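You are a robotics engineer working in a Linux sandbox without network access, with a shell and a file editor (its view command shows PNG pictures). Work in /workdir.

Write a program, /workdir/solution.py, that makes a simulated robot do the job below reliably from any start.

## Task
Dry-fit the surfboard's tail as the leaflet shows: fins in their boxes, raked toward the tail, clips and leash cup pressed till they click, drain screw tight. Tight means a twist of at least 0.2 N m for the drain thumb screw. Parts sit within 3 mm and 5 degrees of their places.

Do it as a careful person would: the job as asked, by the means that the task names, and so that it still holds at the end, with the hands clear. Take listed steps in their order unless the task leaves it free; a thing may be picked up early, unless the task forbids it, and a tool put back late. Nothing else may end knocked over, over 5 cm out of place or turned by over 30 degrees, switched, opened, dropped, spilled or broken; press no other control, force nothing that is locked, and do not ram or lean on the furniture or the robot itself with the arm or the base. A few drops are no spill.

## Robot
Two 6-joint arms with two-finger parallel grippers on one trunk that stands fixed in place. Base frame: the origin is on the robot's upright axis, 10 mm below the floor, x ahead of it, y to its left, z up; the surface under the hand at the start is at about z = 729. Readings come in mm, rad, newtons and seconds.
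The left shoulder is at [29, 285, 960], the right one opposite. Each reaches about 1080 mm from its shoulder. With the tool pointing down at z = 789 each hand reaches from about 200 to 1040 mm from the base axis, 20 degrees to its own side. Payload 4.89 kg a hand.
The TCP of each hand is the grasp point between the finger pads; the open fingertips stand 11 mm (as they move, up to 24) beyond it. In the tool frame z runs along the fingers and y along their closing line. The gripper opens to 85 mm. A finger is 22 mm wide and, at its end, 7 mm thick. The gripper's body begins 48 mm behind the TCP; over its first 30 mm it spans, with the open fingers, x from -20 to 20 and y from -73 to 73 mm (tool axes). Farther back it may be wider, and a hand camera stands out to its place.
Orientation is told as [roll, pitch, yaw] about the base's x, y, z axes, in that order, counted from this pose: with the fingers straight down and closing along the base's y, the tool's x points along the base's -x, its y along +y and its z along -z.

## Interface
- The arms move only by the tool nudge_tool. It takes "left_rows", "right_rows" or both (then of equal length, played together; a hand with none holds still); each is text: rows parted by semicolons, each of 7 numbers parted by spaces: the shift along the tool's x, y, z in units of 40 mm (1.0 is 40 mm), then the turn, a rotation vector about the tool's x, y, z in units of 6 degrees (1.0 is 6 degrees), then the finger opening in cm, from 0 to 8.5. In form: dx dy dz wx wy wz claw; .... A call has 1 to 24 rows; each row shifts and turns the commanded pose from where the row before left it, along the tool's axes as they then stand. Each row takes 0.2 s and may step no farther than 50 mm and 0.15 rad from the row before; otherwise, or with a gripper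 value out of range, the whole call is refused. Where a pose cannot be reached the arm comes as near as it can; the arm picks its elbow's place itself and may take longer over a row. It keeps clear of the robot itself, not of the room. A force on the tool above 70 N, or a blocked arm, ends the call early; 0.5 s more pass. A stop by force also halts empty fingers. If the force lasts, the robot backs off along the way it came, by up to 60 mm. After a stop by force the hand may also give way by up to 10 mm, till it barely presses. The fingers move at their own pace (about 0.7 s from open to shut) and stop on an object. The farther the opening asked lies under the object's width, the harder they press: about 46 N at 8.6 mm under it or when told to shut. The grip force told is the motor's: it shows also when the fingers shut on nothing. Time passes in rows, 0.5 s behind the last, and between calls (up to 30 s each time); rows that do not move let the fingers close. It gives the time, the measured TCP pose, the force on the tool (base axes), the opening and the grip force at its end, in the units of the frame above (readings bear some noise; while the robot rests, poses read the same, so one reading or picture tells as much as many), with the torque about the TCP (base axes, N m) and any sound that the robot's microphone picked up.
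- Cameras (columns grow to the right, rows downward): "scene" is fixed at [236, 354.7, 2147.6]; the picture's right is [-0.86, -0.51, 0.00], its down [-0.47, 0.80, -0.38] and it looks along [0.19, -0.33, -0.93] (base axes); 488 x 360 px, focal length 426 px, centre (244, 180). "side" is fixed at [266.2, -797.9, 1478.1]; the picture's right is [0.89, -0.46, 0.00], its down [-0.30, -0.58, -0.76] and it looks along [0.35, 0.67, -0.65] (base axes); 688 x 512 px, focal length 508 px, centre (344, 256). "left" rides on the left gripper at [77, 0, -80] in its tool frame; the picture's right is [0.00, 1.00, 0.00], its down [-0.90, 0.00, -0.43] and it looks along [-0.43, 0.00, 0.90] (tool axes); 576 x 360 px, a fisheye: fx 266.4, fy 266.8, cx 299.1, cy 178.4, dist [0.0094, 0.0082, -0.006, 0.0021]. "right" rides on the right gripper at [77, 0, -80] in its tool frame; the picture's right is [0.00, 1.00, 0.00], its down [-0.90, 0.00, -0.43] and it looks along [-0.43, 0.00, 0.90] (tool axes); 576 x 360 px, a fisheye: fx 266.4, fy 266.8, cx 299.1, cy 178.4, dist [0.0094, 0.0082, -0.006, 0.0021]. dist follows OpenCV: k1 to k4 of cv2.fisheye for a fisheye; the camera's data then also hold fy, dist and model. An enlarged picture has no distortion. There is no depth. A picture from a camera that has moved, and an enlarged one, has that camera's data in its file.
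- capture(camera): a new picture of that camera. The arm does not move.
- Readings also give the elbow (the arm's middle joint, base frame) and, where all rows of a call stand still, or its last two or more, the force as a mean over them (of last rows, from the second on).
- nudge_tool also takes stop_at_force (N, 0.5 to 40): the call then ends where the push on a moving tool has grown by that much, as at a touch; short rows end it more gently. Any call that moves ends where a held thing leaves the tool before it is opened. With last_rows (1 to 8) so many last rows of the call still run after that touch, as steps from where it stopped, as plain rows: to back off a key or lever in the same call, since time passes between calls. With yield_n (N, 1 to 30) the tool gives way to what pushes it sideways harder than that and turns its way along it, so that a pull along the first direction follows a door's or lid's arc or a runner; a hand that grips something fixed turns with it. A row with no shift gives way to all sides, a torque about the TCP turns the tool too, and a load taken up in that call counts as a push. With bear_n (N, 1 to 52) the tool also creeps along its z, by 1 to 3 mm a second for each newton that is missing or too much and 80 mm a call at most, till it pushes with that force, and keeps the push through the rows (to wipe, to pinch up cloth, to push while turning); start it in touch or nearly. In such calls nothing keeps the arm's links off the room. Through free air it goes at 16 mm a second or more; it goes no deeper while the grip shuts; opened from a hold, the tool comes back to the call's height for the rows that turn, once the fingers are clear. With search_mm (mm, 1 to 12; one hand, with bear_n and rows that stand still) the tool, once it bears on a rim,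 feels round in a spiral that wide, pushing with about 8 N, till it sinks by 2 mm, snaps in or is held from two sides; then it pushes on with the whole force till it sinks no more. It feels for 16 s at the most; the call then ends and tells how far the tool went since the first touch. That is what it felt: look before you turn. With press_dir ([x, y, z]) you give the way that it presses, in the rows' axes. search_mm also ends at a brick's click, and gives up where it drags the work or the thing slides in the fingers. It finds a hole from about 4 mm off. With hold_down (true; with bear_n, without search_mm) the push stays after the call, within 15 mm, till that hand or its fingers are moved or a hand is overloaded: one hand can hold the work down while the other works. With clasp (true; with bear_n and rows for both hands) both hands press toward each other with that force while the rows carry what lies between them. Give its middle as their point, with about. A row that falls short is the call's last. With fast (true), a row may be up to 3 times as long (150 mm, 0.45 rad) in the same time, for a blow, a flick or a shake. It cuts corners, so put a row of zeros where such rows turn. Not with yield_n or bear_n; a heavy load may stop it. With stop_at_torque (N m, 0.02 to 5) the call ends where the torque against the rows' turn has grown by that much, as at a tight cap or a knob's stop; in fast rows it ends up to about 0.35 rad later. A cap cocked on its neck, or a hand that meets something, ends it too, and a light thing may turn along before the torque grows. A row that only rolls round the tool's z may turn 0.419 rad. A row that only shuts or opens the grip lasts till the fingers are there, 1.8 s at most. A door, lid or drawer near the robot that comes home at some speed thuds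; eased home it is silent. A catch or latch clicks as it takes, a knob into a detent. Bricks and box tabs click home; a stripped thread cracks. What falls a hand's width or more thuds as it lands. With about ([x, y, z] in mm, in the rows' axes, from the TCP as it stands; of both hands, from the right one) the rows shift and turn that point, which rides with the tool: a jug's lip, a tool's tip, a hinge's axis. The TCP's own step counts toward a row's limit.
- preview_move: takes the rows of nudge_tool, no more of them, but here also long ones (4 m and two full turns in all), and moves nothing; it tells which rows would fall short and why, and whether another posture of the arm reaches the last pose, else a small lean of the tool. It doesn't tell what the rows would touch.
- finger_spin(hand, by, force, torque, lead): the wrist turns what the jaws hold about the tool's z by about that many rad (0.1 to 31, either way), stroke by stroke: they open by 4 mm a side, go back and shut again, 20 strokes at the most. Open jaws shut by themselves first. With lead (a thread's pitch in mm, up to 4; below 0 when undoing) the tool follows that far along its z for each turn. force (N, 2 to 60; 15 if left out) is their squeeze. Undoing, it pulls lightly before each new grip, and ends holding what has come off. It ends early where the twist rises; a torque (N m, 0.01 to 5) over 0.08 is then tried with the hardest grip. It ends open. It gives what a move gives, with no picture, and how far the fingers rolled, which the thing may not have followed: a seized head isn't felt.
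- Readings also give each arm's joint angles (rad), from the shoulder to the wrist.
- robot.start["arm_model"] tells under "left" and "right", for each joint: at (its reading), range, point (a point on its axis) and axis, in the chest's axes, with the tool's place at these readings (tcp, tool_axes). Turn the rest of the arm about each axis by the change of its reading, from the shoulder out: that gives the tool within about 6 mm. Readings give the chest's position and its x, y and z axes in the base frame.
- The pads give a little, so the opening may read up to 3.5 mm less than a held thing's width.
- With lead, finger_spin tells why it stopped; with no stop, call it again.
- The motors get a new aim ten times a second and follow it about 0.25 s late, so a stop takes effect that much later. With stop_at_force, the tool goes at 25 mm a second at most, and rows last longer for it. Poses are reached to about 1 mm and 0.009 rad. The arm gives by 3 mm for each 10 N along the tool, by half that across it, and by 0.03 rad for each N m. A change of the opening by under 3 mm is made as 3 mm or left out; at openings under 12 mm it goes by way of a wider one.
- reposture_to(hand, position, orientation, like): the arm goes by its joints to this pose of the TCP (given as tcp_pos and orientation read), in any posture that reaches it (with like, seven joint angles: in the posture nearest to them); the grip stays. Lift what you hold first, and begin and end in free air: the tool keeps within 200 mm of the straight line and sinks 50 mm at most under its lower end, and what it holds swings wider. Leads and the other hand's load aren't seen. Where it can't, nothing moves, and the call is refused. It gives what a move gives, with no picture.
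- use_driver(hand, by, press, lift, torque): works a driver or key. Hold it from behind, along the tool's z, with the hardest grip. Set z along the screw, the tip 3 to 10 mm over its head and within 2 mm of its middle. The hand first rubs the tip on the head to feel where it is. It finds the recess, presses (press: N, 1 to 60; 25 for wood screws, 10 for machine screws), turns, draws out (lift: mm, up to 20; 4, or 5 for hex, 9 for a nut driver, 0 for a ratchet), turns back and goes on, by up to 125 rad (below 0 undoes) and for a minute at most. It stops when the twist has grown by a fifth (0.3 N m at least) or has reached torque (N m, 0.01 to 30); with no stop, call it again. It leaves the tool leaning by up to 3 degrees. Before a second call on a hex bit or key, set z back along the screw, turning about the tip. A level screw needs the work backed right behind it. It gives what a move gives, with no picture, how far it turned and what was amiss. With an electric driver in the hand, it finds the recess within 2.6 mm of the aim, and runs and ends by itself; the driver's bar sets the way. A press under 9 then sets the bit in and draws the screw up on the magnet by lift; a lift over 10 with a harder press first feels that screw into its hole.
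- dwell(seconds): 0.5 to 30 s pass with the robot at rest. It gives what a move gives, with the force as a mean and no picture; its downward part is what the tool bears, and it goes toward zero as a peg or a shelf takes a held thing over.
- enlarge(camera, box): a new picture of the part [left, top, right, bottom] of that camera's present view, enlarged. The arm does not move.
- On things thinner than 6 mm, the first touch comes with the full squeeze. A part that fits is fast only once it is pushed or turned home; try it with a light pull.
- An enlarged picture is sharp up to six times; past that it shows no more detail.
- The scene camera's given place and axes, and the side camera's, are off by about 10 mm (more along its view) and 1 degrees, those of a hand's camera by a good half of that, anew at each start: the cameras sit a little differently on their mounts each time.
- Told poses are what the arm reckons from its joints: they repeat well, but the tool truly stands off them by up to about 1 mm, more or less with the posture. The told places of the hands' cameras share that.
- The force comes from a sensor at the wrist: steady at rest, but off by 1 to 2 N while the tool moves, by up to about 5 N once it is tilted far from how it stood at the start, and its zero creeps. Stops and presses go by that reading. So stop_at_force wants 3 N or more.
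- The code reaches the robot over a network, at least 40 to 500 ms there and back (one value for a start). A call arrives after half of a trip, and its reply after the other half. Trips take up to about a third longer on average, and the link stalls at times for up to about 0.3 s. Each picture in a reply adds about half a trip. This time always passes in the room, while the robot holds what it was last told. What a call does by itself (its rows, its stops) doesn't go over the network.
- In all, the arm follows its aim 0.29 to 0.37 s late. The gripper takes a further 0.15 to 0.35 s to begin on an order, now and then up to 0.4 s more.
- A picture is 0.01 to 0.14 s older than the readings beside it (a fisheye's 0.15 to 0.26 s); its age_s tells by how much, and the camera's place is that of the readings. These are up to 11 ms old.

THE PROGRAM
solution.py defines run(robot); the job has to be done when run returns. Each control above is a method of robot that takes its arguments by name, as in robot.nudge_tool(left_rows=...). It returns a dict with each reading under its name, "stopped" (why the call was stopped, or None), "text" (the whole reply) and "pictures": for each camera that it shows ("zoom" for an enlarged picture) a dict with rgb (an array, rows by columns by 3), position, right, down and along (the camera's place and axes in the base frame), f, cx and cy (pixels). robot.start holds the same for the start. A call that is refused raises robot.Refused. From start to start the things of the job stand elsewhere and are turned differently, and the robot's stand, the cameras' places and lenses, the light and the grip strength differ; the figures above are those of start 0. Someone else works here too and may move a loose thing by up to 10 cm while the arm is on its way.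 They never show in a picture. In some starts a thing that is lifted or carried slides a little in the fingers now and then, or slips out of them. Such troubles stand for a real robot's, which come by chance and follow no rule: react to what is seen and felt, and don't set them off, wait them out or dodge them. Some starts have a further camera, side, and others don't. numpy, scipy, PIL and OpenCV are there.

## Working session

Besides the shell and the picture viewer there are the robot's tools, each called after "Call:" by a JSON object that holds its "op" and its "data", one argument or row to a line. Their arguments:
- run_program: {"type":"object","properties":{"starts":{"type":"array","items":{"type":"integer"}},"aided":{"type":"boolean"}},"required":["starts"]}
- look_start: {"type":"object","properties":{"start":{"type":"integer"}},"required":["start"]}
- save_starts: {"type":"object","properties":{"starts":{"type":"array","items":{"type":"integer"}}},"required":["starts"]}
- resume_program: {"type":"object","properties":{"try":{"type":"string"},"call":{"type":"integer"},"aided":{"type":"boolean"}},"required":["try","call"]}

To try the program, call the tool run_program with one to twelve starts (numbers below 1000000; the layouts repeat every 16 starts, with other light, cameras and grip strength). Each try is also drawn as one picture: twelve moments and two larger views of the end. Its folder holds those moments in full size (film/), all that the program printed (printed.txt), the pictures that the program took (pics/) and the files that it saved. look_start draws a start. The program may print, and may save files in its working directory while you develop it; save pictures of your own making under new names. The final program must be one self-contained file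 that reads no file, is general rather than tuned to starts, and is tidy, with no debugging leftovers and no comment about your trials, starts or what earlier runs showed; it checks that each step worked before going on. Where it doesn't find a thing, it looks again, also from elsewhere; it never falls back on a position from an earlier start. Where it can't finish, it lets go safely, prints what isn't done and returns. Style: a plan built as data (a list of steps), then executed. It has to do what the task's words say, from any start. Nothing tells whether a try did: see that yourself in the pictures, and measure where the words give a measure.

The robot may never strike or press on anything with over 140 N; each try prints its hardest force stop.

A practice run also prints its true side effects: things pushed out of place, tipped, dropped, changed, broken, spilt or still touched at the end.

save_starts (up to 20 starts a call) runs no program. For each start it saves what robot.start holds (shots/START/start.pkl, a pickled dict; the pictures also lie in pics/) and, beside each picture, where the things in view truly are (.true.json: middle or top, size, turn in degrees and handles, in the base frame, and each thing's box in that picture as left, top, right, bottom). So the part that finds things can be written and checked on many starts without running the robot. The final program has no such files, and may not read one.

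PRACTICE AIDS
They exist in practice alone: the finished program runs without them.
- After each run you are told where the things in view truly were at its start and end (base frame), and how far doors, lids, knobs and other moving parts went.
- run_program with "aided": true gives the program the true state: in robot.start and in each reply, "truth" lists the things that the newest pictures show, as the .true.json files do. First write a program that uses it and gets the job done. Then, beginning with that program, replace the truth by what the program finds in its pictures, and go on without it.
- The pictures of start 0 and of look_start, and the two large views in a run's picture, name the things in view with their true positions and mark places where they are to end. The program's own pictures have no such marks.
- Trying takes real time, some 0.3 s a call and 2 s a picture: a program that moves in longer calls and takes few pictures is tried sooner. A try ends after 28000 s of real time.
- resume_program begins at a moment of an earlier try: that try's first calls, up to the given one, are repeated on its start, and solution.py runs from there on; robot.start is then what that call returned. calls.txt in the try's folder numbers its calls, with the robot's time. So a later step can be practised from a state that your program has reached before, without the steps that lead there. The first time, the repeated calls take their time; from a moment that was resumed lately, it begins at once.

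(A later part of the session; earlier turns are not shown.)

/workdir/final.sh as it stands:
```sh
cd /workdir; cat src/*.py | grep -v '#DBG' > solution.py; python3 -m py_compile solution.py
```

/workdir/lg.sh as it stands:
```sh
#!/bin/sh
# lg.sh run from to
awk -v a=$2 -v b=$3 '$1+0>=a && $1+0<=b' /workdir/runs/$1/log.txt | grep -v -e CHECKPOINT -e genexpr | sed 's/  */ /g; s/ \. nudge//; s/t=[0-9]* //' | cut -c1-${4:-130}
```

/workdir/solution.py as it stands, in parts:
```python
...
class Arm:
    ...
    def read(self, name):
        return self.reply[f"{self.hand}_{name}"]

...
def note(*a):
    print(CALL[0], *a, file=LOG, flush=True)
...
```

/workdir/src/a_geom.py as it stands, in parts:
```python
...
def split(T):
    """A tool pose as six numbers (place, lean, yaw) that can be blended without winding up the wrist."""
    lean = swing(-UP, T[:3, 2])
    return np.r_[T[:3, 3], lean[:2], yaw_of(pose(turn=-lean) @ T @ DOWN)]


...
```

Call:
{"op": "run_program", "data": {
  "starts": [42,33,37,43,41,35,36,39]
}}

```text
start 42: the program ran to its end; ended at 1726 s after 640 calls; force stops 0; side effects: none; picture: runs/048_start42/film.png
truly, at the start (base frame, mm): long fin box middle [721.0, -88.0, 727.0], turned -95.0 degrees; keel fin middle [756.0, -442.0, 814.0], turned 68.0 degrees; short fin box middle [583.0, -153.0, 727.0], turned -100.0 degrees; small side fin middle [554.0, -363.0, 784.0], turned 68.0 degrees; short fin box middle [826.0, -186.0, 727.0], turned -96.0 degrees; small side fin middle [605.0, -383.0, 784.0], turned 68.0 degrees; medium fin box middle [770.0, -163.0, 727.0], turned -95.0 degrees; large side fin middle [655.0, -404.0, 794.0], turned 68.0 degrees; medium fin box middle [647.0, -160.0, 727.0],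 turned -106.0 degrees; large side fin middle [705.0, -424.0, 794.0], turned 68.0 degrees; drain collar middle [483.0, -5.0, 727.0], turned -93.0 degrees; lock clip middle [456.0, -384.0, 737.0], turned -103.0 degrees; lock clip middle [467.0, -333.0, 737.0], turned -103.0 degrees; lock clip middle [479.0, -282.0, 737.0], turned -103.0 degrees; lock clip middle [490.0, -231.0, 737.0], turned -103.0 degrees; lock clip middle [502.0, -180.0, 737.0], turned -103.0 degrees
truly, at the end (base frame, mm): long fin box middle [713.0, 169.0, 790.0], turned -99.0 degrees; keel fin middle [708.0, 140.0, 874.0], turned 81.0 degrees; short fin box middle [597.0, 171.0, 790.0], turned -99.0 degrees; small side fin middle [592.0, 142.0, 843.0], turned 81.0 degrees; short fin box middle [823.0, 135.0, 790.0], turned 81.0 degrees; small side fin middle [819.0, 107.0, 843.0], turned 81.0 degrees; medium fin box middle [905.0, 286.0, 790.0], turned -99.0 degrees; large side fin middle [560.0, 309.0, 854.0], turned 81.0 degrees; medium fin box middle [565.0, 339.0, 790.0], turned -99.0 degrees; large side fin middle [901.0, 256.0, 854.0], turned 81.0 degrees; drain collar middle [742.0, 354.0, 790.0], turned -74.0 degrees; lock clip middle [724.0, 241.0, 804.0], turned -99.0 degrees; lock clip middle [831.0, 183.0, 804.0], turned 81.0 degrees; lock clip middle [604.0, 218.0, 804.0], turned -99.0 degrees; lock clip middle [914.0, 344.0, 804.0], turned -99.0 degrees; lock clip middle [574.0, 397.0, 804.0], turned -99.0 degrees
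DONE

start 33: the program ran to its end; ended at 1582 s after 596 calls; force stops 0; side effects: none; picture: runs/048_start33/film.png
truly, at the start (base frame, mm): long fin box middle [738.0, -63.0, 722.0], turned -93.0 degrees; keel fin middle [871.0, -329.0, 804.0], turned 104.0 degrees; short fin box middle [614.0, -121.0, 722.0], turned -94.0 degrees; small side fin middle [673.0, -378.0, 776.0], turned 104.0 degrees; short fin box middle [849.0, -85.0, 722.0], turned -86.0 degrees; small side fin middle [722.0, -366.0, 776.0], turned 104.0 degrees; medium fin box middle [791.0, -50.0, 722.0], turned -91.0 degrees; large side fin middle [772.0, -355.0, 786.0], turned 104.0 degrees; medium fin box middle [681.0, -20.0, 722.0], turned -98.0 degrees; large side fin middle [821.0, -343.0, 786.0], turned 104.0 degrees; drain collar middle [599.0, 6.0, 722.0], turned -61.0 degrees; lock clip middle [487.0, -374.0, 732.0], turned -98.0 degrees; lock clip middle [493.0, -326.0, 732.0], turned -98.0 degrees; lock clip middle [499.0, -277.0, 732.0], turned -98.0 degrees; lock clip middle [506.0, -228.0, 732.0], turned -98.0 degrees; lock clip middle [512.0, -180.0, 732.0], turned -98.0 degrees
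truly, at the end (base frame, mm): long fin box middle [689.0, 234.0, 781.0], turned -91.0 degrees; keel fin middle [688.0, 207.0, 860.0], turned 89.0 degrees; short fin box middle [581.0, 220.0, 781.0], turned -91.0 degrees; small side fin middle [580.0, 192.0, 832.0], turned 89.0 degrees; short fin box middle [796.0, 217.0, 781.0], turned -91.0 degrees; small side fin middle [796.0, 190.0, 832.0], turned 89.0 degrees; medium fin box middle [853.0, 368.0, 781.0], turned -91.0 degrees; large side fin middle [528.0, 344.0, 842.0], turned 89.0 degrees; medium fin box middle [529.0, 373.0, 781.0], turned -91.0 degrees; large side fin middle [852.0, 340.0, 842.0], turned 89.0 degrees; drain collar middle [691.0, 410.0, 781.0], turned -1.0 degrees; lock clip middle [690.0, 303.0, 795.0], turned -90.0 degrees; lock clip middle [797.0, 262.0, 795.0], turned 89.0 degrees; lock clip middle [581.0, 265.0, 795.0], turned -91.0 degrees; lock clip middle [853.0, 423.0, 795.0], turned -91.0 degrees; lock clip middle [530.0, 428.0, 795.0], turned -91.0 degrees
DONE

start 37: the program ran to its end; ended at 1664 s after 678 calls; force stops 0; side effects: none; picture: runs/048_start37/film.png
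truly, at the start (base frame, mm): long fin box middle [740.0, 2.0, 734.0], turned -91.0 degrees; keel fin middle [803.0, -270.0, 812.0], turned 97.0 degrees; short fin box middle [559.0, -26.0, 734.0], turned -103.0 degrees; small side fin middle [609.0, -294.0, 785.0], turned 97.0 degrees; short fin box middle [844.0, -81.0, 734.0], turned -94.0 degrees; small side fin middle [657.0, -289.0, 785.0], turned 97.0 degrees; medium fin box middle [783.0, -77.0, 734.0], turned -91.0 degrees; large side fin middle [706.0, -284.0, 794.0], turned 97.0 degrees; medium fin box middle [664.0, -50.0, 734.0], turned -100.0 degrees; large side fin middle [755.0, -278.0, 794.0], turned 97.0 degrees; drain collar middle [445.0, 186.0, 734.0], turned -97.0 degrees; lock clip middle [446.0, -341.0, 743.0], turned -95.0 degrees; lock clip middle [451.0, -294.0, 743.0], turned -95.0 degrees; lock clip middle [455.0, -247.0, 743.0], turned -95.0 degrees; lock clip middle [459.0, -200.0, 743.0], turned -95.0 degrees; lock clip middle [463.0, -153.0, 743.0], turned -95.0 degrees
truly, at the end (base frame, mm): long fin box middle [683.0, 258.0, 790.0], turned -91.0 degrees; keel fin middle [683.0, 232.0, 866.0], turned 89.0 degrees; short fin box middle [579.0, 245.0, 790.0], turned -91.0 degrees; small side fin middle [579.0, 218.0, 839.0], turned 89.0 degrees; short fin box middle [787.0, 241.0, 790.0], turned -91.0 degrees; small side fin middle [786.0, 214.0, 839.0], turned 89.0 degrees; medium fin box middle [841.0, 387.0, 790.0], turned -91.0 degrees; large side fin middle [529.0, 365.0, 848.0], turned 89.0 degrees; medium fin box middle [530.0, 393.0, 790.0], turned -91.0 degrees; large side fin middle [841.0, 359.0, 848.0], turned 89.0 degrees; drain collar middle [686.0, 427.0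, 790.0], turned -120.0 degrees; lock clip middle [684.0, 324.0, 803.0], turned -91.0 degrees; lock clip middle [787.0, 284.0, 803.0], turned -91.0 degrees; lock clip middle [580.0, 288.0, 803.0], turned -91.0 degrees; lock clip middle [842.0, 439.0, 803.0], turned -91.0 degrees; lock clip middle [531.0, 445.0, 803.0], turned -91.0 degrees
327 10 the keel has shifted in the fingers
DONE

start 43: the program ran to its end; ended at 1646 s after 652 calls; force stops 0; side effects: none; picture: runs/048_start43/film.png
truly, at the start (base frame, mm): long fin box middle [719.0, 121.0, 737.0], turned -71.0 degrees; keel fin middle [852.0, -140.0, 817.0], turned 103.0 degrees; short fin box middle [590.0, 88.0, 737.0], turned -85.0 degrees; small side fin middle [656.0, -186.0, 789.0], turned 103.0 degrees; short fin box middle [841.0, 86.0, 737.0], turned -76.0 degrees; small side fin middle [705.0, -174.0, 789.0], turned 103.0 degrees; medium fin box middle [786.0, 90.0, 737.0], turned -81.0 degrees; large side fin middle [755.0, -164.0, 799.0], turned 103.0 degrees; medium fin box middle [654.0, 80.0, 737.0], turned -82.0 degrees; large side fin middle [804.0, -153.0, 799.0], turned 103.0 degrees; drain collar middle [559.0, 195.0, 737.0], turned -60.0 degrees; lock clip middle [527.0, -211.0, 746.0], turned -92.0 degrees; lock clip middle [528.0, -163.0, 746.0], turned -92.0 degrees; lock clip middle [529.0, -114.0, 746.0], turned -92.0 degrees; lock clip middle [531.0, -66.0, 746.0], turned -92.0 degrees; lock clip middle [532.0, -17.0, 746.0], turned -92.0 degrees
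truly, at the end (base frame, mm): long fin box middle [601.0, 409.0, 795.0], turned -76.0 degrees; keel fin middle [607.0, 383.0, 872.0], turned 104.0 degrees; short fin box middle [500.0, 370.0, 795.0], turned -77.0 degrees; small side fin middle [507.0, 343.0, 844.0], turned 103.0 degrees; short fin box middle [707.0, 420.0, 795.0], turned -76.0 degrees; small side fin middle [714.0, 393.0, 844.0], turned 104.0 degrees; medium fin box middle [724.0, 579.0, 795.0], turned -76.0 degrees; large side fin middle [420.0, 476.0, 854.0], turned 104.0 degrees; medium fin box middle [413.0, 503.0, 795.0], turned -76.0 degrees; large side fin middle [731.0, 551.0, 854.0], turned 104.0 degrees; drain collar middle [560.0, 578.0, 795.0], turned -14.0 degrees; lock clip middle [584.0, 476.0, 808.0], turned 103.0 degrees; lock clip middle [697.0, 463.0, 808.0], turned -76.0 degrees; lock clip middle [490.0, 413.0, 808.0], turned -77.0 degrees; lock clip middle [711.0, 631.0, 808.0], turned -76.0 degrees; lock clip middle [401.0, 556.0, 808.0], turned -76.0 degrees
DONE

start 41: the program ran to its end; ended at 1622 s after 639 calls; force stops 0; side effects: none; picture: runs/048_start41/film.png
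truly, at the start (base frame, mm): long fin box middle [723.0, -133.0, 725.0], turned -87.0 degrees; keel fin middle [834.0, -375.0, 811.0], turned 83.0 degrees; short fin box middle [600.0, -156.0, 725.0], turned -94.0 degrees; small side fin middle [620.0, -348.0, 781.0], turned 83.0 degrees; short fin box middle [851.0, -106.0, 725.0], turned -104.0 degrees; small side fin middle [673.0, -355.0, 781.0], turned 83.0 degrees; medium fin box middle [784.0, -108.0, 725.0], turned -90.0 degrees; large side fin middle [727.0, -363.0, 791.0], turned 83.0 degrees; medium fin box middle [658.0, -88.0, 725.0], turned -98.0 degrees; large side fin middle [780.0, -370.0, 791.0], turned 83.0 degrees; drain collar middle [531.0, 16.0, 725.0], turned -125.0 degrees; lock clip middle [495.0, -418.0, 735.0], turned -96.0 degrees; lock clip middle [501.0, -367.0, 735.0], turned -96.0 degrees; lock clip middle [507.0, -316.0, 735.0], turned -96.0 degrees; lock clip middle [512.0, -264.0, 735.0], turned -96.0 degrees; lock clip middle [518.0, -213.0, 735.0], turned -96.0 degrees
truly, at the end (base frame, mm): long fin box middle [695.0, 216.0, 787.0], turned -93.0 degrees; keel fin middle [694.0, 188.0, 870.0], turned 87.0 degrees; short fin box middle [581.0, 205.0, 787.0], turned -93.0 degrees; small side fin middle [579.0, 177.0, 840.0], turned 87.0 degrees; short fin box middle [808.0, 195.0, 787.0], turned 87.0 degrees; small side fin middle [807.0, 166.0, 840.0], turned 87.0 degrees; medium fin box middle [872.0, 352.0, 787.0], turned -93.0 degrees; large side fin middle [530.0, 338.0, 850.0], turned 87.0 degrees; medium fin box middle [531.0, 368.0, 787.0], turned -93.0 degrees; large side fin middle [871.0, 322.0, 850.0], turned 87.0 degrees; drain collar middle [703.0, 401.0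, 787.0], turned 148.0 degrees; lock clip middle [698.0, 289.0, 801.0], turned -93.0 degrees; lock clip middle [810.0, 242.0, 801.0], turned 87.0 degrees; lock clip middle [583.0, 253.0, 801.0], turned 87.0 degrees; lock clip middle [875.0, 410.0, 801.0], turned -93.0 degrees; lock clip middle [534.0, 426.0, 801.0], turned -93.0 degrees
DONE

start 35: the program ran to its end; ended at 1433 s after 605 calls; force stops 0; side effects: none; picture: runs/048_start35/film.png
truly, at the start (base frame, mm): long fin box middle [724.0, 12.0, 724.0], turned -91.0 degrees; keel fin middle [852.0, -210.0, 810.0], turned 101.0 degrees; short fin box middle [563.0, 4.0, 724.0], turned -79.0 degrees; small side fin middle [641.0, -250.0, 780.0], turned 101.0 degrees; short fin box middle [837.0, 15.0, 724.0], turned -81.0 degrees; small side fin middle [694.0, -240.0, 780.0], turned 101.0 degrees; medium fin box middle [785.0, 25.0, 724.0], turned -83.0 degrees; large side fin middle [747.0, -231.0, 790.0], turned 101.0 degrees; medium fin box middle [660.0, -30.0, 724.0], turned -85.0 degrees; large side fin middle [800.0, -221.0, 790.0], turned 101.0 degrees; drain collar middle [458.0, 240.0, 724.0], turned -69.0 degrees; lock clip middle [523.0, -268.0, 734.0], turned -82.0 degrees; lock clip middle [516.0, -216.0, 734.0], turned -82.0 degrees; lock clip middle [508.0, -165.0, 734.0], turned -82.0 degrees; lock clip middle [500.0, -114.0, 734.0], turned -82.0 degrees; lock clip middle [493.0, -63.0, 734.0], turned -82.0 degrees
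truly, at the end (base frame, mm): long fin box middle [640.0, 341.0, 786.0], turned -84.0 degrees; keel fin middle [643.0, 313.0, 869.0], turned 96.0 degrees; short fin box middle [529.0, 313.0, 786.0], turned -83.0 degrees; small side fin middle [533.0, 284.0, 839.0], turned 97.0 degrees; short fin box middle [755.0, 338.0, 786.0], turned -84.0 degrees; small side fin middle [758.0, 310.0, 839.0], turned 96.0 degrees; medium fin box middle [794.0, 504.0, 786.0], turned -84.0 degrees; large side fin middle [458.0, 435.0, 849.0], turned 97.0 degrees; medium fin box middle [455.0, 465.0, 786.0], turned -83.0 degrees; large side fin middle [797.0, 474.0, 849.0], turned 96.0 degrees; drain collar middle [619.0, 525.0, 786.0], turned 29.0 degrees; lock clip middle [632.0, 414.0, 800.0], turned 97.0 degrees; lock clip middle [749.0, 385.0, 800.0], turned -83.0 degrees; lock clip middle [523.0, 360.0, 800.0], turned -83.0 degrees; lock clip middle [787.0, 561.0, 800.0], turned -83.0 degrees; lock clip middle [448.0, 523.0, 800.0], turned -83.0 degrees
DONE

start 36: the program ran to its end; ended at 1630 s after 648 calls; force stops 0; side effects: none; picture: runs/048_start36/film.png
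truly, at the start (base frame, mm): long fin box middle [741.0, 55.0, 732.0], turned -78.0 degrees; keel fin middle [828.0, -173.0, 811.0], turned 110.0 degrees; short fin box middle [584.0, -9.0, 732.0], turned -82.0 degrees; small side fin middle [643.0, -240.0, 783.0], turned 110.0 degrees; short fin box middle [857.0, 41.0, 732.0], turned -100.0 degrees; small side fin middle [689.0, -224.0, 783.0], turned 110.0 degrees; medium fin box middle [795.0, 47.0, 732.0], turned -83.0 degrees; large side fin middle [736.0, -208.0, 793.0], turned 110.0 degrees; medium fin box middle [659.0, 66.0, 732.0], turned -74.0 degrees; large side fin middle [782.0, -191.0, 793.0], turned 110.0 degrees; drain collar middle [491.0, 236.0, 732.0], turned -56.0 degrees; lock clip middle [517.0, -217.0, 741.0], turned -91.0 degrees; lock clip middle [517.0, -169.0, 741.0], turned -91.0 degrees; lock clip middle [518.0, -122.0, 741.0], turned -91.0 degrees; lock clip middle [518.0, -75.0, 741.0], turned -91.0 degrees; lock clip middle [519.0, -27.0, 741.0], turned -91.0 degrees
truly, at the end (base frame, mm): long fin box middle [648.0, 364.0, 789.0], turned -83.0 degrees; keel fin middle [652.0, 338.0, 865.0], turned 97.0 degrees; short fin box middle [547.0, 337.0, 789.0], turned -83.0 degrees; small side fin middle [550.0, 310.0, 837.0], turned 97.0 degrees; short fin box middle [753.0, 362.0, 789.0], turned -83.0 degrees; small side fin middle [756.0, 336.0, 837.0], turned 97.0 degrees; medium fin box middle [787.0, 515.0, 789.0], turned -83.0 degrees; large side fin middle [481.0, 448.0, 847.0], turned 97.0 degrees; medium fin box middle [477.0, 476.0, 789.0], turned -83.0 degrees; large side fin middle [790.0, 487.0, 847.0], turned 97.0 degrees; drain collar middle [627.0, 532.0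, 789.0], turned -113.0 degrees; lock clip middle [640.0, 430.0, 802.0], turned 97.0 degrees; lock clip middle [748.0, 406.0, 802.0], turned -83.0 degrees; lock clip middle [541.0, 380.0, 802.0], turned -83.0 degrees; lock clip middle [780.0, 567.0, 802.0], turned -83.0 degrees; lock clip middle [470.0, 528.0, 802.0], turned -83.0 degrees
DONE

start 39: the program ran to its end; ended at 1681 s after 647 calls; force stops 0; side effects: none; picture: runs/048_start39/film.png
truly, at the start (base frame, mm): long fin box middle [720.0, -152.0, 729.0], turned -105.0 degrees; keel fin middle [871.0, -496.0, 818.0], turned 64.0 degrees; short fin box middle [589.0, -145.0, 729.0], turned -98.0 degrees; small side fin middle [671.0, -400.0, 787.0], turned 64.0 degrees; short fin box middle [838.0, -230.0, 729.0], turned -99.0 degrees; small side fin middle [721.0, -424.0, 787.0], turned 64.0 degrees; medium fin box middle [787.0, -188.0, 729.0], turned -97.0 degrees; large side fin middle [770.0, -450.0, 798.0], turned 64.0 degrees; medium fin box middle [654.0, -159.0, 729.0], turned -99.0 degrees; large side fin middle [820.0, -474.0, 798.0], turned 64.0 degrees; drain collar middle [540.0, 14.0, 729.0], turned -61.0 degrees; lock clip middle [446.0, -408.0, 739.0], turned -99.0 degrees; lock clip middle [454.0, -355.0, 739.0], turned -99.0 degrees; lock clip middle [462.0, -303.0, 739.0], turned -99.0 degrees; lock clip middle [471.0, -250.0, 739.0], turned -99.0 degrees; lock clip middle [479.0, -197.0, 739.0], turned -99.0 degrees
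truly, at the end (base frame, mm): long fin box middle [724.0, 165.0, 793.0], turned -99.0 degrees; keel fin middle [720.0, 136.0, 879.0], turned 81.0 degrees; short fin box middle [605.0, 167.0, 793.0], turned -99.0 degrees; small side fin middle [601.0, 137.0, 848.0], turned 81.0 degrees; short fin box middle [838.0, 132.0, 793.0], turned -98.0 degrees; small side fin middle [834.0, 102.0, 848.0], turned 81.0 degrees; medium fin box middle [921.0, 287.0, 793.0], turned 81.0 degrees; large side fin middle [568.0, 308.0, 859.0], turned 82.0 degrees; medium fin box middle [572.0, 339.0, 793.0], turned -98.0 degrees; large side fin middle [916.0, 256.0, 859.0], turned 81.0 degrees; drain collar middle [753.0, 355.0, 793.0], turned -145.0 degrees; lock clip middle [735.0, 240.0, 808.0], turned -98.0 degrees; lock clip middle [845.0, 180.0, 808.0], turned 82.0 degrees; lock clip middle [613.0, 215.0, 808.0], turned -99.0 degrees; lock clip middle [930.0, 346.0, 808.0], turned -99.0 degrees; lock clip middle [581.0, 398.0, 808.0], turned -99.0 degrees
DONE
```

```bash
cd /workdir && cp -r src bak/src_2200 && grep -H "OUT " runs/048_*/log.txt | sed 's/runs.//; s/  */ /g'; sh lg.sh 048_start37 312 345 150 | grep -v "^[0-9]* [lr] "; cat stats.py | head -40
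```

```text
048_start33/log.txt:93 OUT [-6. -8. 0.]
048_start37/log.txt:150 OUT [-4. -9. 0.]
048_start41/log.txt:224 OUT [-10. -1. 0.]
048_start42/log.txt:149 OUT [ -5. -40. 0.]
048_start43/log.txt:240 OUT [-9. -4. 0.]
323 GAUGE 0.88 [-2.25 -0.02 -0.48 | -7 5 -2]
323 > insert middle
325 ROUTES 0/44/63 0/54/63 0/65/71 100/72/91
327 HAND 0.97 [2.54 0.08 0.28 | 1 0 0]
327 SETBACK the keel has shifted in the fingers
328 STEP 10 ('fit', 'keel', 'middle', 'inspect')
331 GAUGE 0.96 [2.28 0.59 6.70 | -7 4 2]
331 > insert middle
332 ROUTES 0/49/71 0/62/71 0/62/71 100/77/110
334 HAND 0.97 [-0.79 -0.22 -0.16 | -0 0 -0]
335 SEAT 0.99 [-0.15 -0.23 0.03 | 0 0 0] lean 0.00
342 TOE [1.16 0.26 -4.92 | -2 11 -2]
344 SUNK 12.2 of 13.2
import sys,re,glob,collections
S=collections.defaultdict(list)
for pre in sys.argv[1:]:
  for f in sorted(glob.glob(f'runs/{pre}*/log.txt')):
    step=None;n=collections.OrderedDict()
    for l in open(f):
        m=re.search(r"STEP \d+ \('fit', '(.*?)', '(.*?)'",l)
        if m: step=m.groups()
        m=re.search(r'SUNK (\S+) of',l)
        if m: n.setdefault(step,[]).append(float(m.group(1)))
    for k,v in n.items(): S[k[0]].append((f.split('/')[1],k[1],v))
for k,v in S.items():
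    print(k,len(v),'; '.join('%s %s %d:%s'%(a[:3]+'/'+a[9:],b,len(c),c[:3]) for a,b,c in v if len(c)>1))
```

```bash
cd /workdir && for r in runs/048_* runs/043_*; do echo -n "$(basename $r) "; grep GAUGE $r/log.txt | head -6 | sed -E 's/.*GAUGE //; s/\|.*//; s/  */ /g; s/(\.[0-9])[0-9] /\1 /2g' | tr '\n' ';'; echo; done; python3 show.py 048_start37 323 327 331 334
```

```text
048_start33 0.90 [-0.7 -0.1 0.6 ;0.88 [-0.7 0.3 2.0 ;0.87 [0.9 0.2 1.1 ;0.84 [1.7 0.5 0.6 ;0.84 [-0.2 -0.0 1.1 ;
048_start35 0.82 [-1.4 -0.7 -0.8 ;0.84 [0.5 0.1 2.3 ;0.83 [1.5 0.0 1.9 ;0.89 [0.5 -0.2 2.0 ;0.81 [0.3 -0.1 2.0 ;
048_start36 0.84 [-2.2 -0.9 1.1 ;0.89 [-0.6 -0.4 1.6 ;0.85 [-1.2 -0.4 2.2 ;0.82 [-0.1 -0.2 0.9 ;0.77 [1.1 -0.2 1.5 ;
048_start37 0.88 [-2.2 -0.0 -0.4 ;0.96 [2.2 0.5 6.7 ;0.86 [-0.3 0.0 0.2 ;0.82 [3.8 0.0 19.3 ;0.74 [0.1 0.3 0.4 ;0.85 [0.7 -0.1 -0.8 ;
048_start39 0.92 [-0.0 -1.3 -0.2 ;0.92 [0.0 -0.5 0.5 ;0.92 [0.6 -0.8 0.3 ;0.83 [-0.0 -0.4 0.6 ;0.82 [0.9 -0.6 1.8 ;
048_start41 0.91 [0.7 0.0 1.6 ;0.84 [1.3 0.2 -0.0 ;0.85 [-0.4 1.2 -0.2 ;0.84 [2.3 0.0 2.0 ;0.84 [0.2 0.4 0.6 ;
048_start42 0.91 [-2.7 -0.6 -1.0 ;0.84 [-1.2 -0.2 0.3 ;0.85 [-0.2 -0.4 0.4 ;0.81 [-0.3 -0.0 0.2 ;0.83 [1.3 0.7 0.2 ;
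048_start43 0.90 [3.0 0.4 18.3 ;0.87 [-1.1 -0.1 0.2 ;0.82 [-1.1 0.4 1.5 ;0.83 [-1.7 0.4 0.5 ;0.83 [-1.2 0.0 -0.0 ;0.79 [1.5 -0.5 0.3 ;
043_start14 0.82 [-0.4 -0.7 -0.1 ;0.85 [1.3 -0.3 3.8 ;0.84 [-1.3 -0.5 4.3 ;0.88 [-0.7 0.0 0.6 ;0.82 [-1.3 0.4 4.1 ;0.88 [0.0 0.1 0.5 ;
043_start16 0.87 [-1.5 -0.7 0.1 ;0.90 [-0.6 0.0 0.1 ;0.89 [-0.0 -0.2 0.5 ;0.86 [-0.8 -0.1 3.0 ;0.88 [-0.0 -0.5 0.9 ;0.83 [0.8 0.1 5.7 ;
043_start17 0.92 [1.2 0.1 1.4 ;0.85 [-1.0 0.4 1.4 ;0.83 [-0.2 0.4 4.7 ;0.86 [-1.0 0.6 1.8 ;0.85 [1.4 0.5 2.3 ;0.86 [1.2 0.6 2.9 ;
043_start18 0.86 [-1.3 -0.0 2.0 ;0.75 [-0.2 0.1 1.5 ;0.78 [-0.6 0.0 0.1 ;0.86 [0.9 -0.0 2.9 ;0.81 [-0.8 0.4 2.0 ;
043_start22 0.93 [-0.5 0.0 -0.9 ;0.91 [-1.7 0.5 -0.4 ;0.92 [-1.9 0.4 0.4 ;0.90 [1.5 0.8 -0.1 ;0.88 [1.6 0.0 0.5 ;
043_start26 0.93 [0.1 -0.3 1.0 ;0.85 [-1.1 0.0 0.8 ;0.87 [0.5 -0.3 0.6 ;0.84 [-0.6 -0.2 0.7 ;0.85 [0.5 -0.0 1.2 ;
043_start30 0.81 [-1.8 -0.3 -0.2 ;0.87 [-1.5 0.4 1.0 ;0.87 [-0.7 0.3 1.3 ;0.67 [0.2 0.3 1.1 ;0.79 [0.4 0.8 0.1 ;
043_start6 0.92 [0.2 -0.6 -0.1 ;0.93 [-1.3 -0.1 0.7 ;0.91 [0.3 -0.4 0.8 ;0.85 [0.9 0.2 0.2 ;0.84 [0.7 -0.1 -0.0 ;
```

View /workdir/v/m.png

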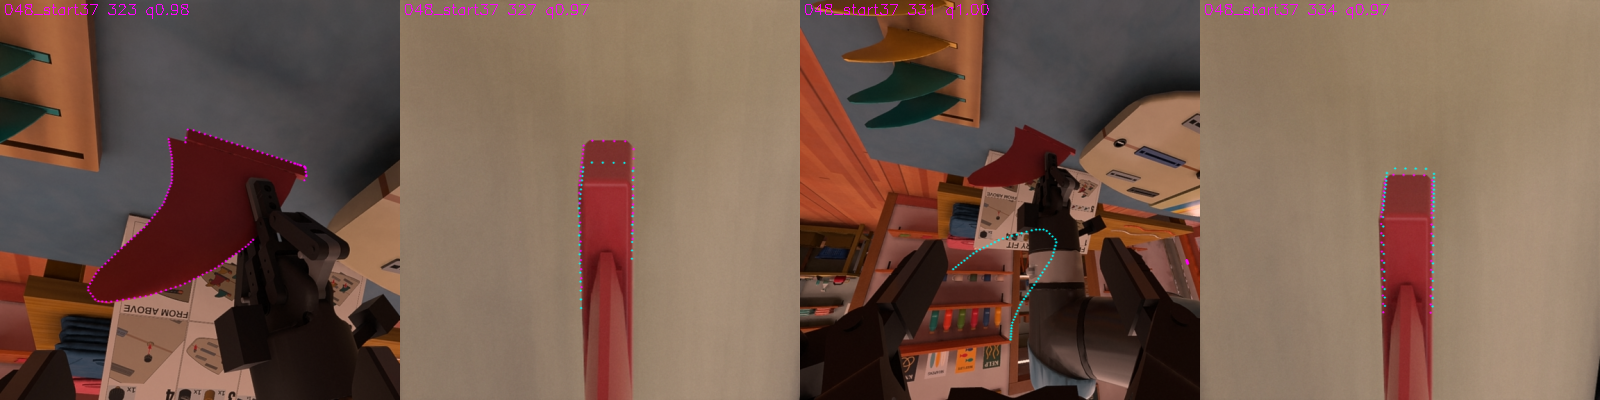

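```bash
cd /workdir && sed -i '/^OTHER = /d' src/a_geom.py && sed -n 1,30p src/a_geom.py && sed -n 293,340p src/c_kit.py && sh final.sh && python3 - <<'E'
import ast,re,collections
s=open('/workdir/solution.py').read(); t=ast.parse(s)
names=collections.Counter(re.findall(r'[A-Za-z_]\w*',s))
for n in ast.walk(t):
    if isinstance(n,(ast.FunctionDef,ast.ClassDef)) and names[n.name]<2: print('unused def',n.name)
    if isinstance(n,ast.Attribute) and isinstance(n.ctx,ast.Store) and names[n.attr]<2: print('unused attr',n.attr)
    if isinstance(n,ast.alias) and names[n.asname or n.name]<2: print('unused import',n.name)
    if isinstance(n,ast.FunctionDef):
        loads={m.id for m in ast.walk(n) if isinstance(m,ast.Name) and isinstance(m.ctx,ast.Load)}
        st={m.id for m in ast.walk(n) if isinstance(m,ast.Name) and isinstance(m.ctx,ast.Store)}|{a.arg for a in n.args.args}
        u=st-loads-{'_','self'}
        if u: print('unused local',n.name,u)
for n in t.body:
    if isinstance(n,ast.Assign):
        for x in n.targets:
            if isinstance(x,ast.Name) and names[x.id]<2: print('unused const',x.id)
print('note(' in s, max(map(len,s.split('\n'))), sum(len(l)>120 for l in s.split('\n')), len(s.split('\n')))
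E
```

```text
"""Dry-fit a five-fin surfboard tail with a two-armed robot.

Lengths are in mm, angles in rad, forces in N.  A pose is a 4 x 4 matrix.
"""
import copy
import functools
import itertools
from dataclasses import dataclass, field

import cv2
import numpy as np
from scipy.ndimage import gaussian_filter1d
from scipy.optimize import least_squares
from scipy.spatial import cKDTree
from scipy.spatial.transform import Rotation

HANDS = ("left", "right")
SIDE = {"left": 1.0, "right": -1.0}
UP = np.array([0.0, 0.0, 1.0])


class Setback(Exception):
    """An action did not have the effect that was expected of it."""


# ---------------------------------------------------------------- geometry

def pose(place=(0, 0, 0), turn=(0, 0, 0)):
    T = np.eye(4)
    T[:3, :3] = cv2.Rodrigues(np.array(turn, float))[0]
        factor = (a - b) / (pattern[i] - pattern[j])
        if not 0.7 < abs(factor) < 1.4:
            continue
        origin = a - factor * pattern[i]
        miss = abs((origin + factor * pattern)[:, None] - places) + abs(abs(factor) * marks[:, 2:] - lengths) / 2
        score = np.exp(-(miss.min(1) / 16) ** 2).sum()
        if score > best:
            eye = shot.eye[:3, 3]
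            place = eye + ((origin.real, origin.imag, centre[2]) - eye) / abs(factor)
            best, board = score, upright(place, np.angle(factor))
    return board


def sight_board(shot, board, scale):
    """The pose that a board of nominal size would have in this picture, and how well it fits."""
    eye = shot.eye[:3, 3]
    expected = upright(eye + (board[:3, 3] - eye) / scale, yaw_of(board))
    guesses = [T for T in (expected, find_board(shot, expected[:3, 3])) if T is not None]
    fits = [refine([(shot, board_edges(1.0))], T, (10, 10, 10, 0.03, 0.03, 0.03), (12, 6, 3, 1.5, 1)) for T in guesses]
    return max(fits, key=lambda fit: fit[1])


def solve_mount(sights, board, scale, spread):
    """The camera's true seat on its hand, the board's pose and the scale that explain all the sights.

    spread tells how far off the given board pose (6) and scale (1) may be.
    """
    marks = board_edges(1.0)[::4, :3]
    views = [(shot, marks[shot.shows(apply(seen, marks))], seen) for shot, seen in sights]
    spread = np.r_[[6.0] * 3, [0.012] * 3, spread]

    def unpack(x):
        x = x * spread
        return pose(x[:3], x[3:6]), board @ pose(x[6:9], x[9:12]), scale + x[12]

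    def misses(x):
        mount, T, size = unpack(x)
        pixels = [shot.lens(apply(inv(shot.told @ mount) @ T, size * points)) - shot.pixels(apply(seen, points))
                  for shot, points, seen in views]
        return np.concatenate([x] + [4 * miss.ravel() / np.sqrt(len(miss)) for miss in pixels])

    return unpack(least_squares(misses, np.zeros(13)).x)
unused def run
unused def __post_init__
False 143 30 2057
```

```bash
cd /workdir && grep -v '#DBG' src/*.py | sed 's/^src.[a-z_]*.py://' | awk 'length>120'
```

```text
            yield from (contour[:, 0] for contour in contours if 0.005 < cv2.contourArea(contour) / self.focal.prod() < 0.5)
            pixels = np.vstack([shot.lens(apply(seen @ pose(v[:3], v[3:]), edges[:, :3])) for shot, seen, edges in views])
        self.looks = [face for face in (*self.faces, *PROPPED.get(self.name, ())) if min(face) >= 0]     # less mirror images
                T, share = self.measure([view], T, shift(*apply(T, self.middle)), (20, 20, 20, 0.3, 0.3, 0.3), (14, 8, 4, 2, 1))
        for rises, leans, play in (((0,), (0,), 0.004), ((0,), (0,), 0.2), ((10, 22, 40), (0, 0.3, -0.3, 0.3j, -0.3j), 0.2),
            for (T, sunk), rise, lean in itertools.product([(T, -1) for T in guesses] + others * (0 in rises), rises, leans):
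                shown = sorted(view.shows(apply(T, self.points[self.points[:, 2] > sunk][::7])).mean() for view in views)[-2]
        return min(self.span - stretch, stretch - 200, np.hypot(*outer[:2]) - 270, across - 290, 300 * (2.85 - abs(twist)))
        views = itertools.product(self.lookouts(focus), (np.zeros(2), 0.6 * self.board[:2, 0], -0.6 * self.board[:2, 1]))
                if sum(part.kind.name == name and (part.score > WELL_SEEN or part.fallen) for part in self.parts) < count]
        """Whether a sighting is no part that is known, and neither floats nor is sunk, other than upright in the board."""
            props = [part.points for part in known] + [self.furniture[name] for name in self.furniture if name != "leaflet"]
            if name == kind.name and y not in self.racked and stands_in(rack.pose @ shift(0, y * self.scale, rack.kind.high[2])):
        room = [*(distances(apply(inv(T), near), blocks) - HAND_MARGINS), bottom - self.table, lowest(self.back @ T, opening),
                np.linalg.norm(high[:, None] - links, axis=2).min(initial=1e3) - 80, links[:, 2].min() - self.table - 80]
            grasp = frame @ hold_at(15 * place, height / 2 - reach, pitch, roll=roll) @ shift(z=reach * (0.3 - 0.4 * shallow))
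        """Whether the arm can stand at T, and rise from there, without touching the cloud; aslant, it backs out first."""
                T, score = self.examine([guess for guess in guesses if best.distance([guess.middle]) < 15], first, place)
                if part.score <= WELL_SEEN or gap(part.pose, lost.pose)[0] < 6:     # not moved, so it lies some other way
        return arm.shoot(padded(points, 15 + part.kind.high[0] * (other.doubts > 0)), self.bench.cloud(part), hand_at(other.pose, other.width))
            self.travel(arm, next((T for T in shows if self.free(arm, T, 40, cloud, (part.kind, arm.grasp), 30)), shows[-1]))
                for T, grasp in leanings for opening in (48, 34, 24) if tilt_of(T) < max(0.13, tilt_of(fin.pose) + 0.01)]
            if abs(left @ right) > 0.7 or min(distances(apply(inv(grasp) @ hold, hand), hand_blocks(30)) - HAND_MARGINS) < 4:
            if arm.slack(T) > 0 and not any(far < 8 and angle < 0.1 for far, angle in (gap(T, miss) for miss in self.misses)):
                leads_on = all(self.first_free(Part(kind, shift(x, -x) @ T @ inv(arm.grasp)), onward, cloud) for x in (5, -5))
                          for yaw in np.arange(-6, 6) * np.pi / 6 for pitch in (0, 0.4, -0.4, 0.8, -0.8)), key=awkwardness)
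        for grasp in sorted(grasps, key=lambda grasp: awkwardness(part.pose @ grasp) + overhead * abs(grasp[2, 0] - 0.34)):
                                      ((arm, hold) for hold in lifting_holds(part) for arm in self.arms), cloud, room, aslant)
        shot = arm.shoot(apply(mouth, edges[:, :3] + 4 * edges[:, 6:9]), cloud, [(arm.held, kind.low - 1, kind.high + 1)])
        poses = sorted((self.fitter.leant(part.pose @ top, inv(top) @ grasp, 0.2) @ inv(top) @ grasp for grasp in grasps),
```

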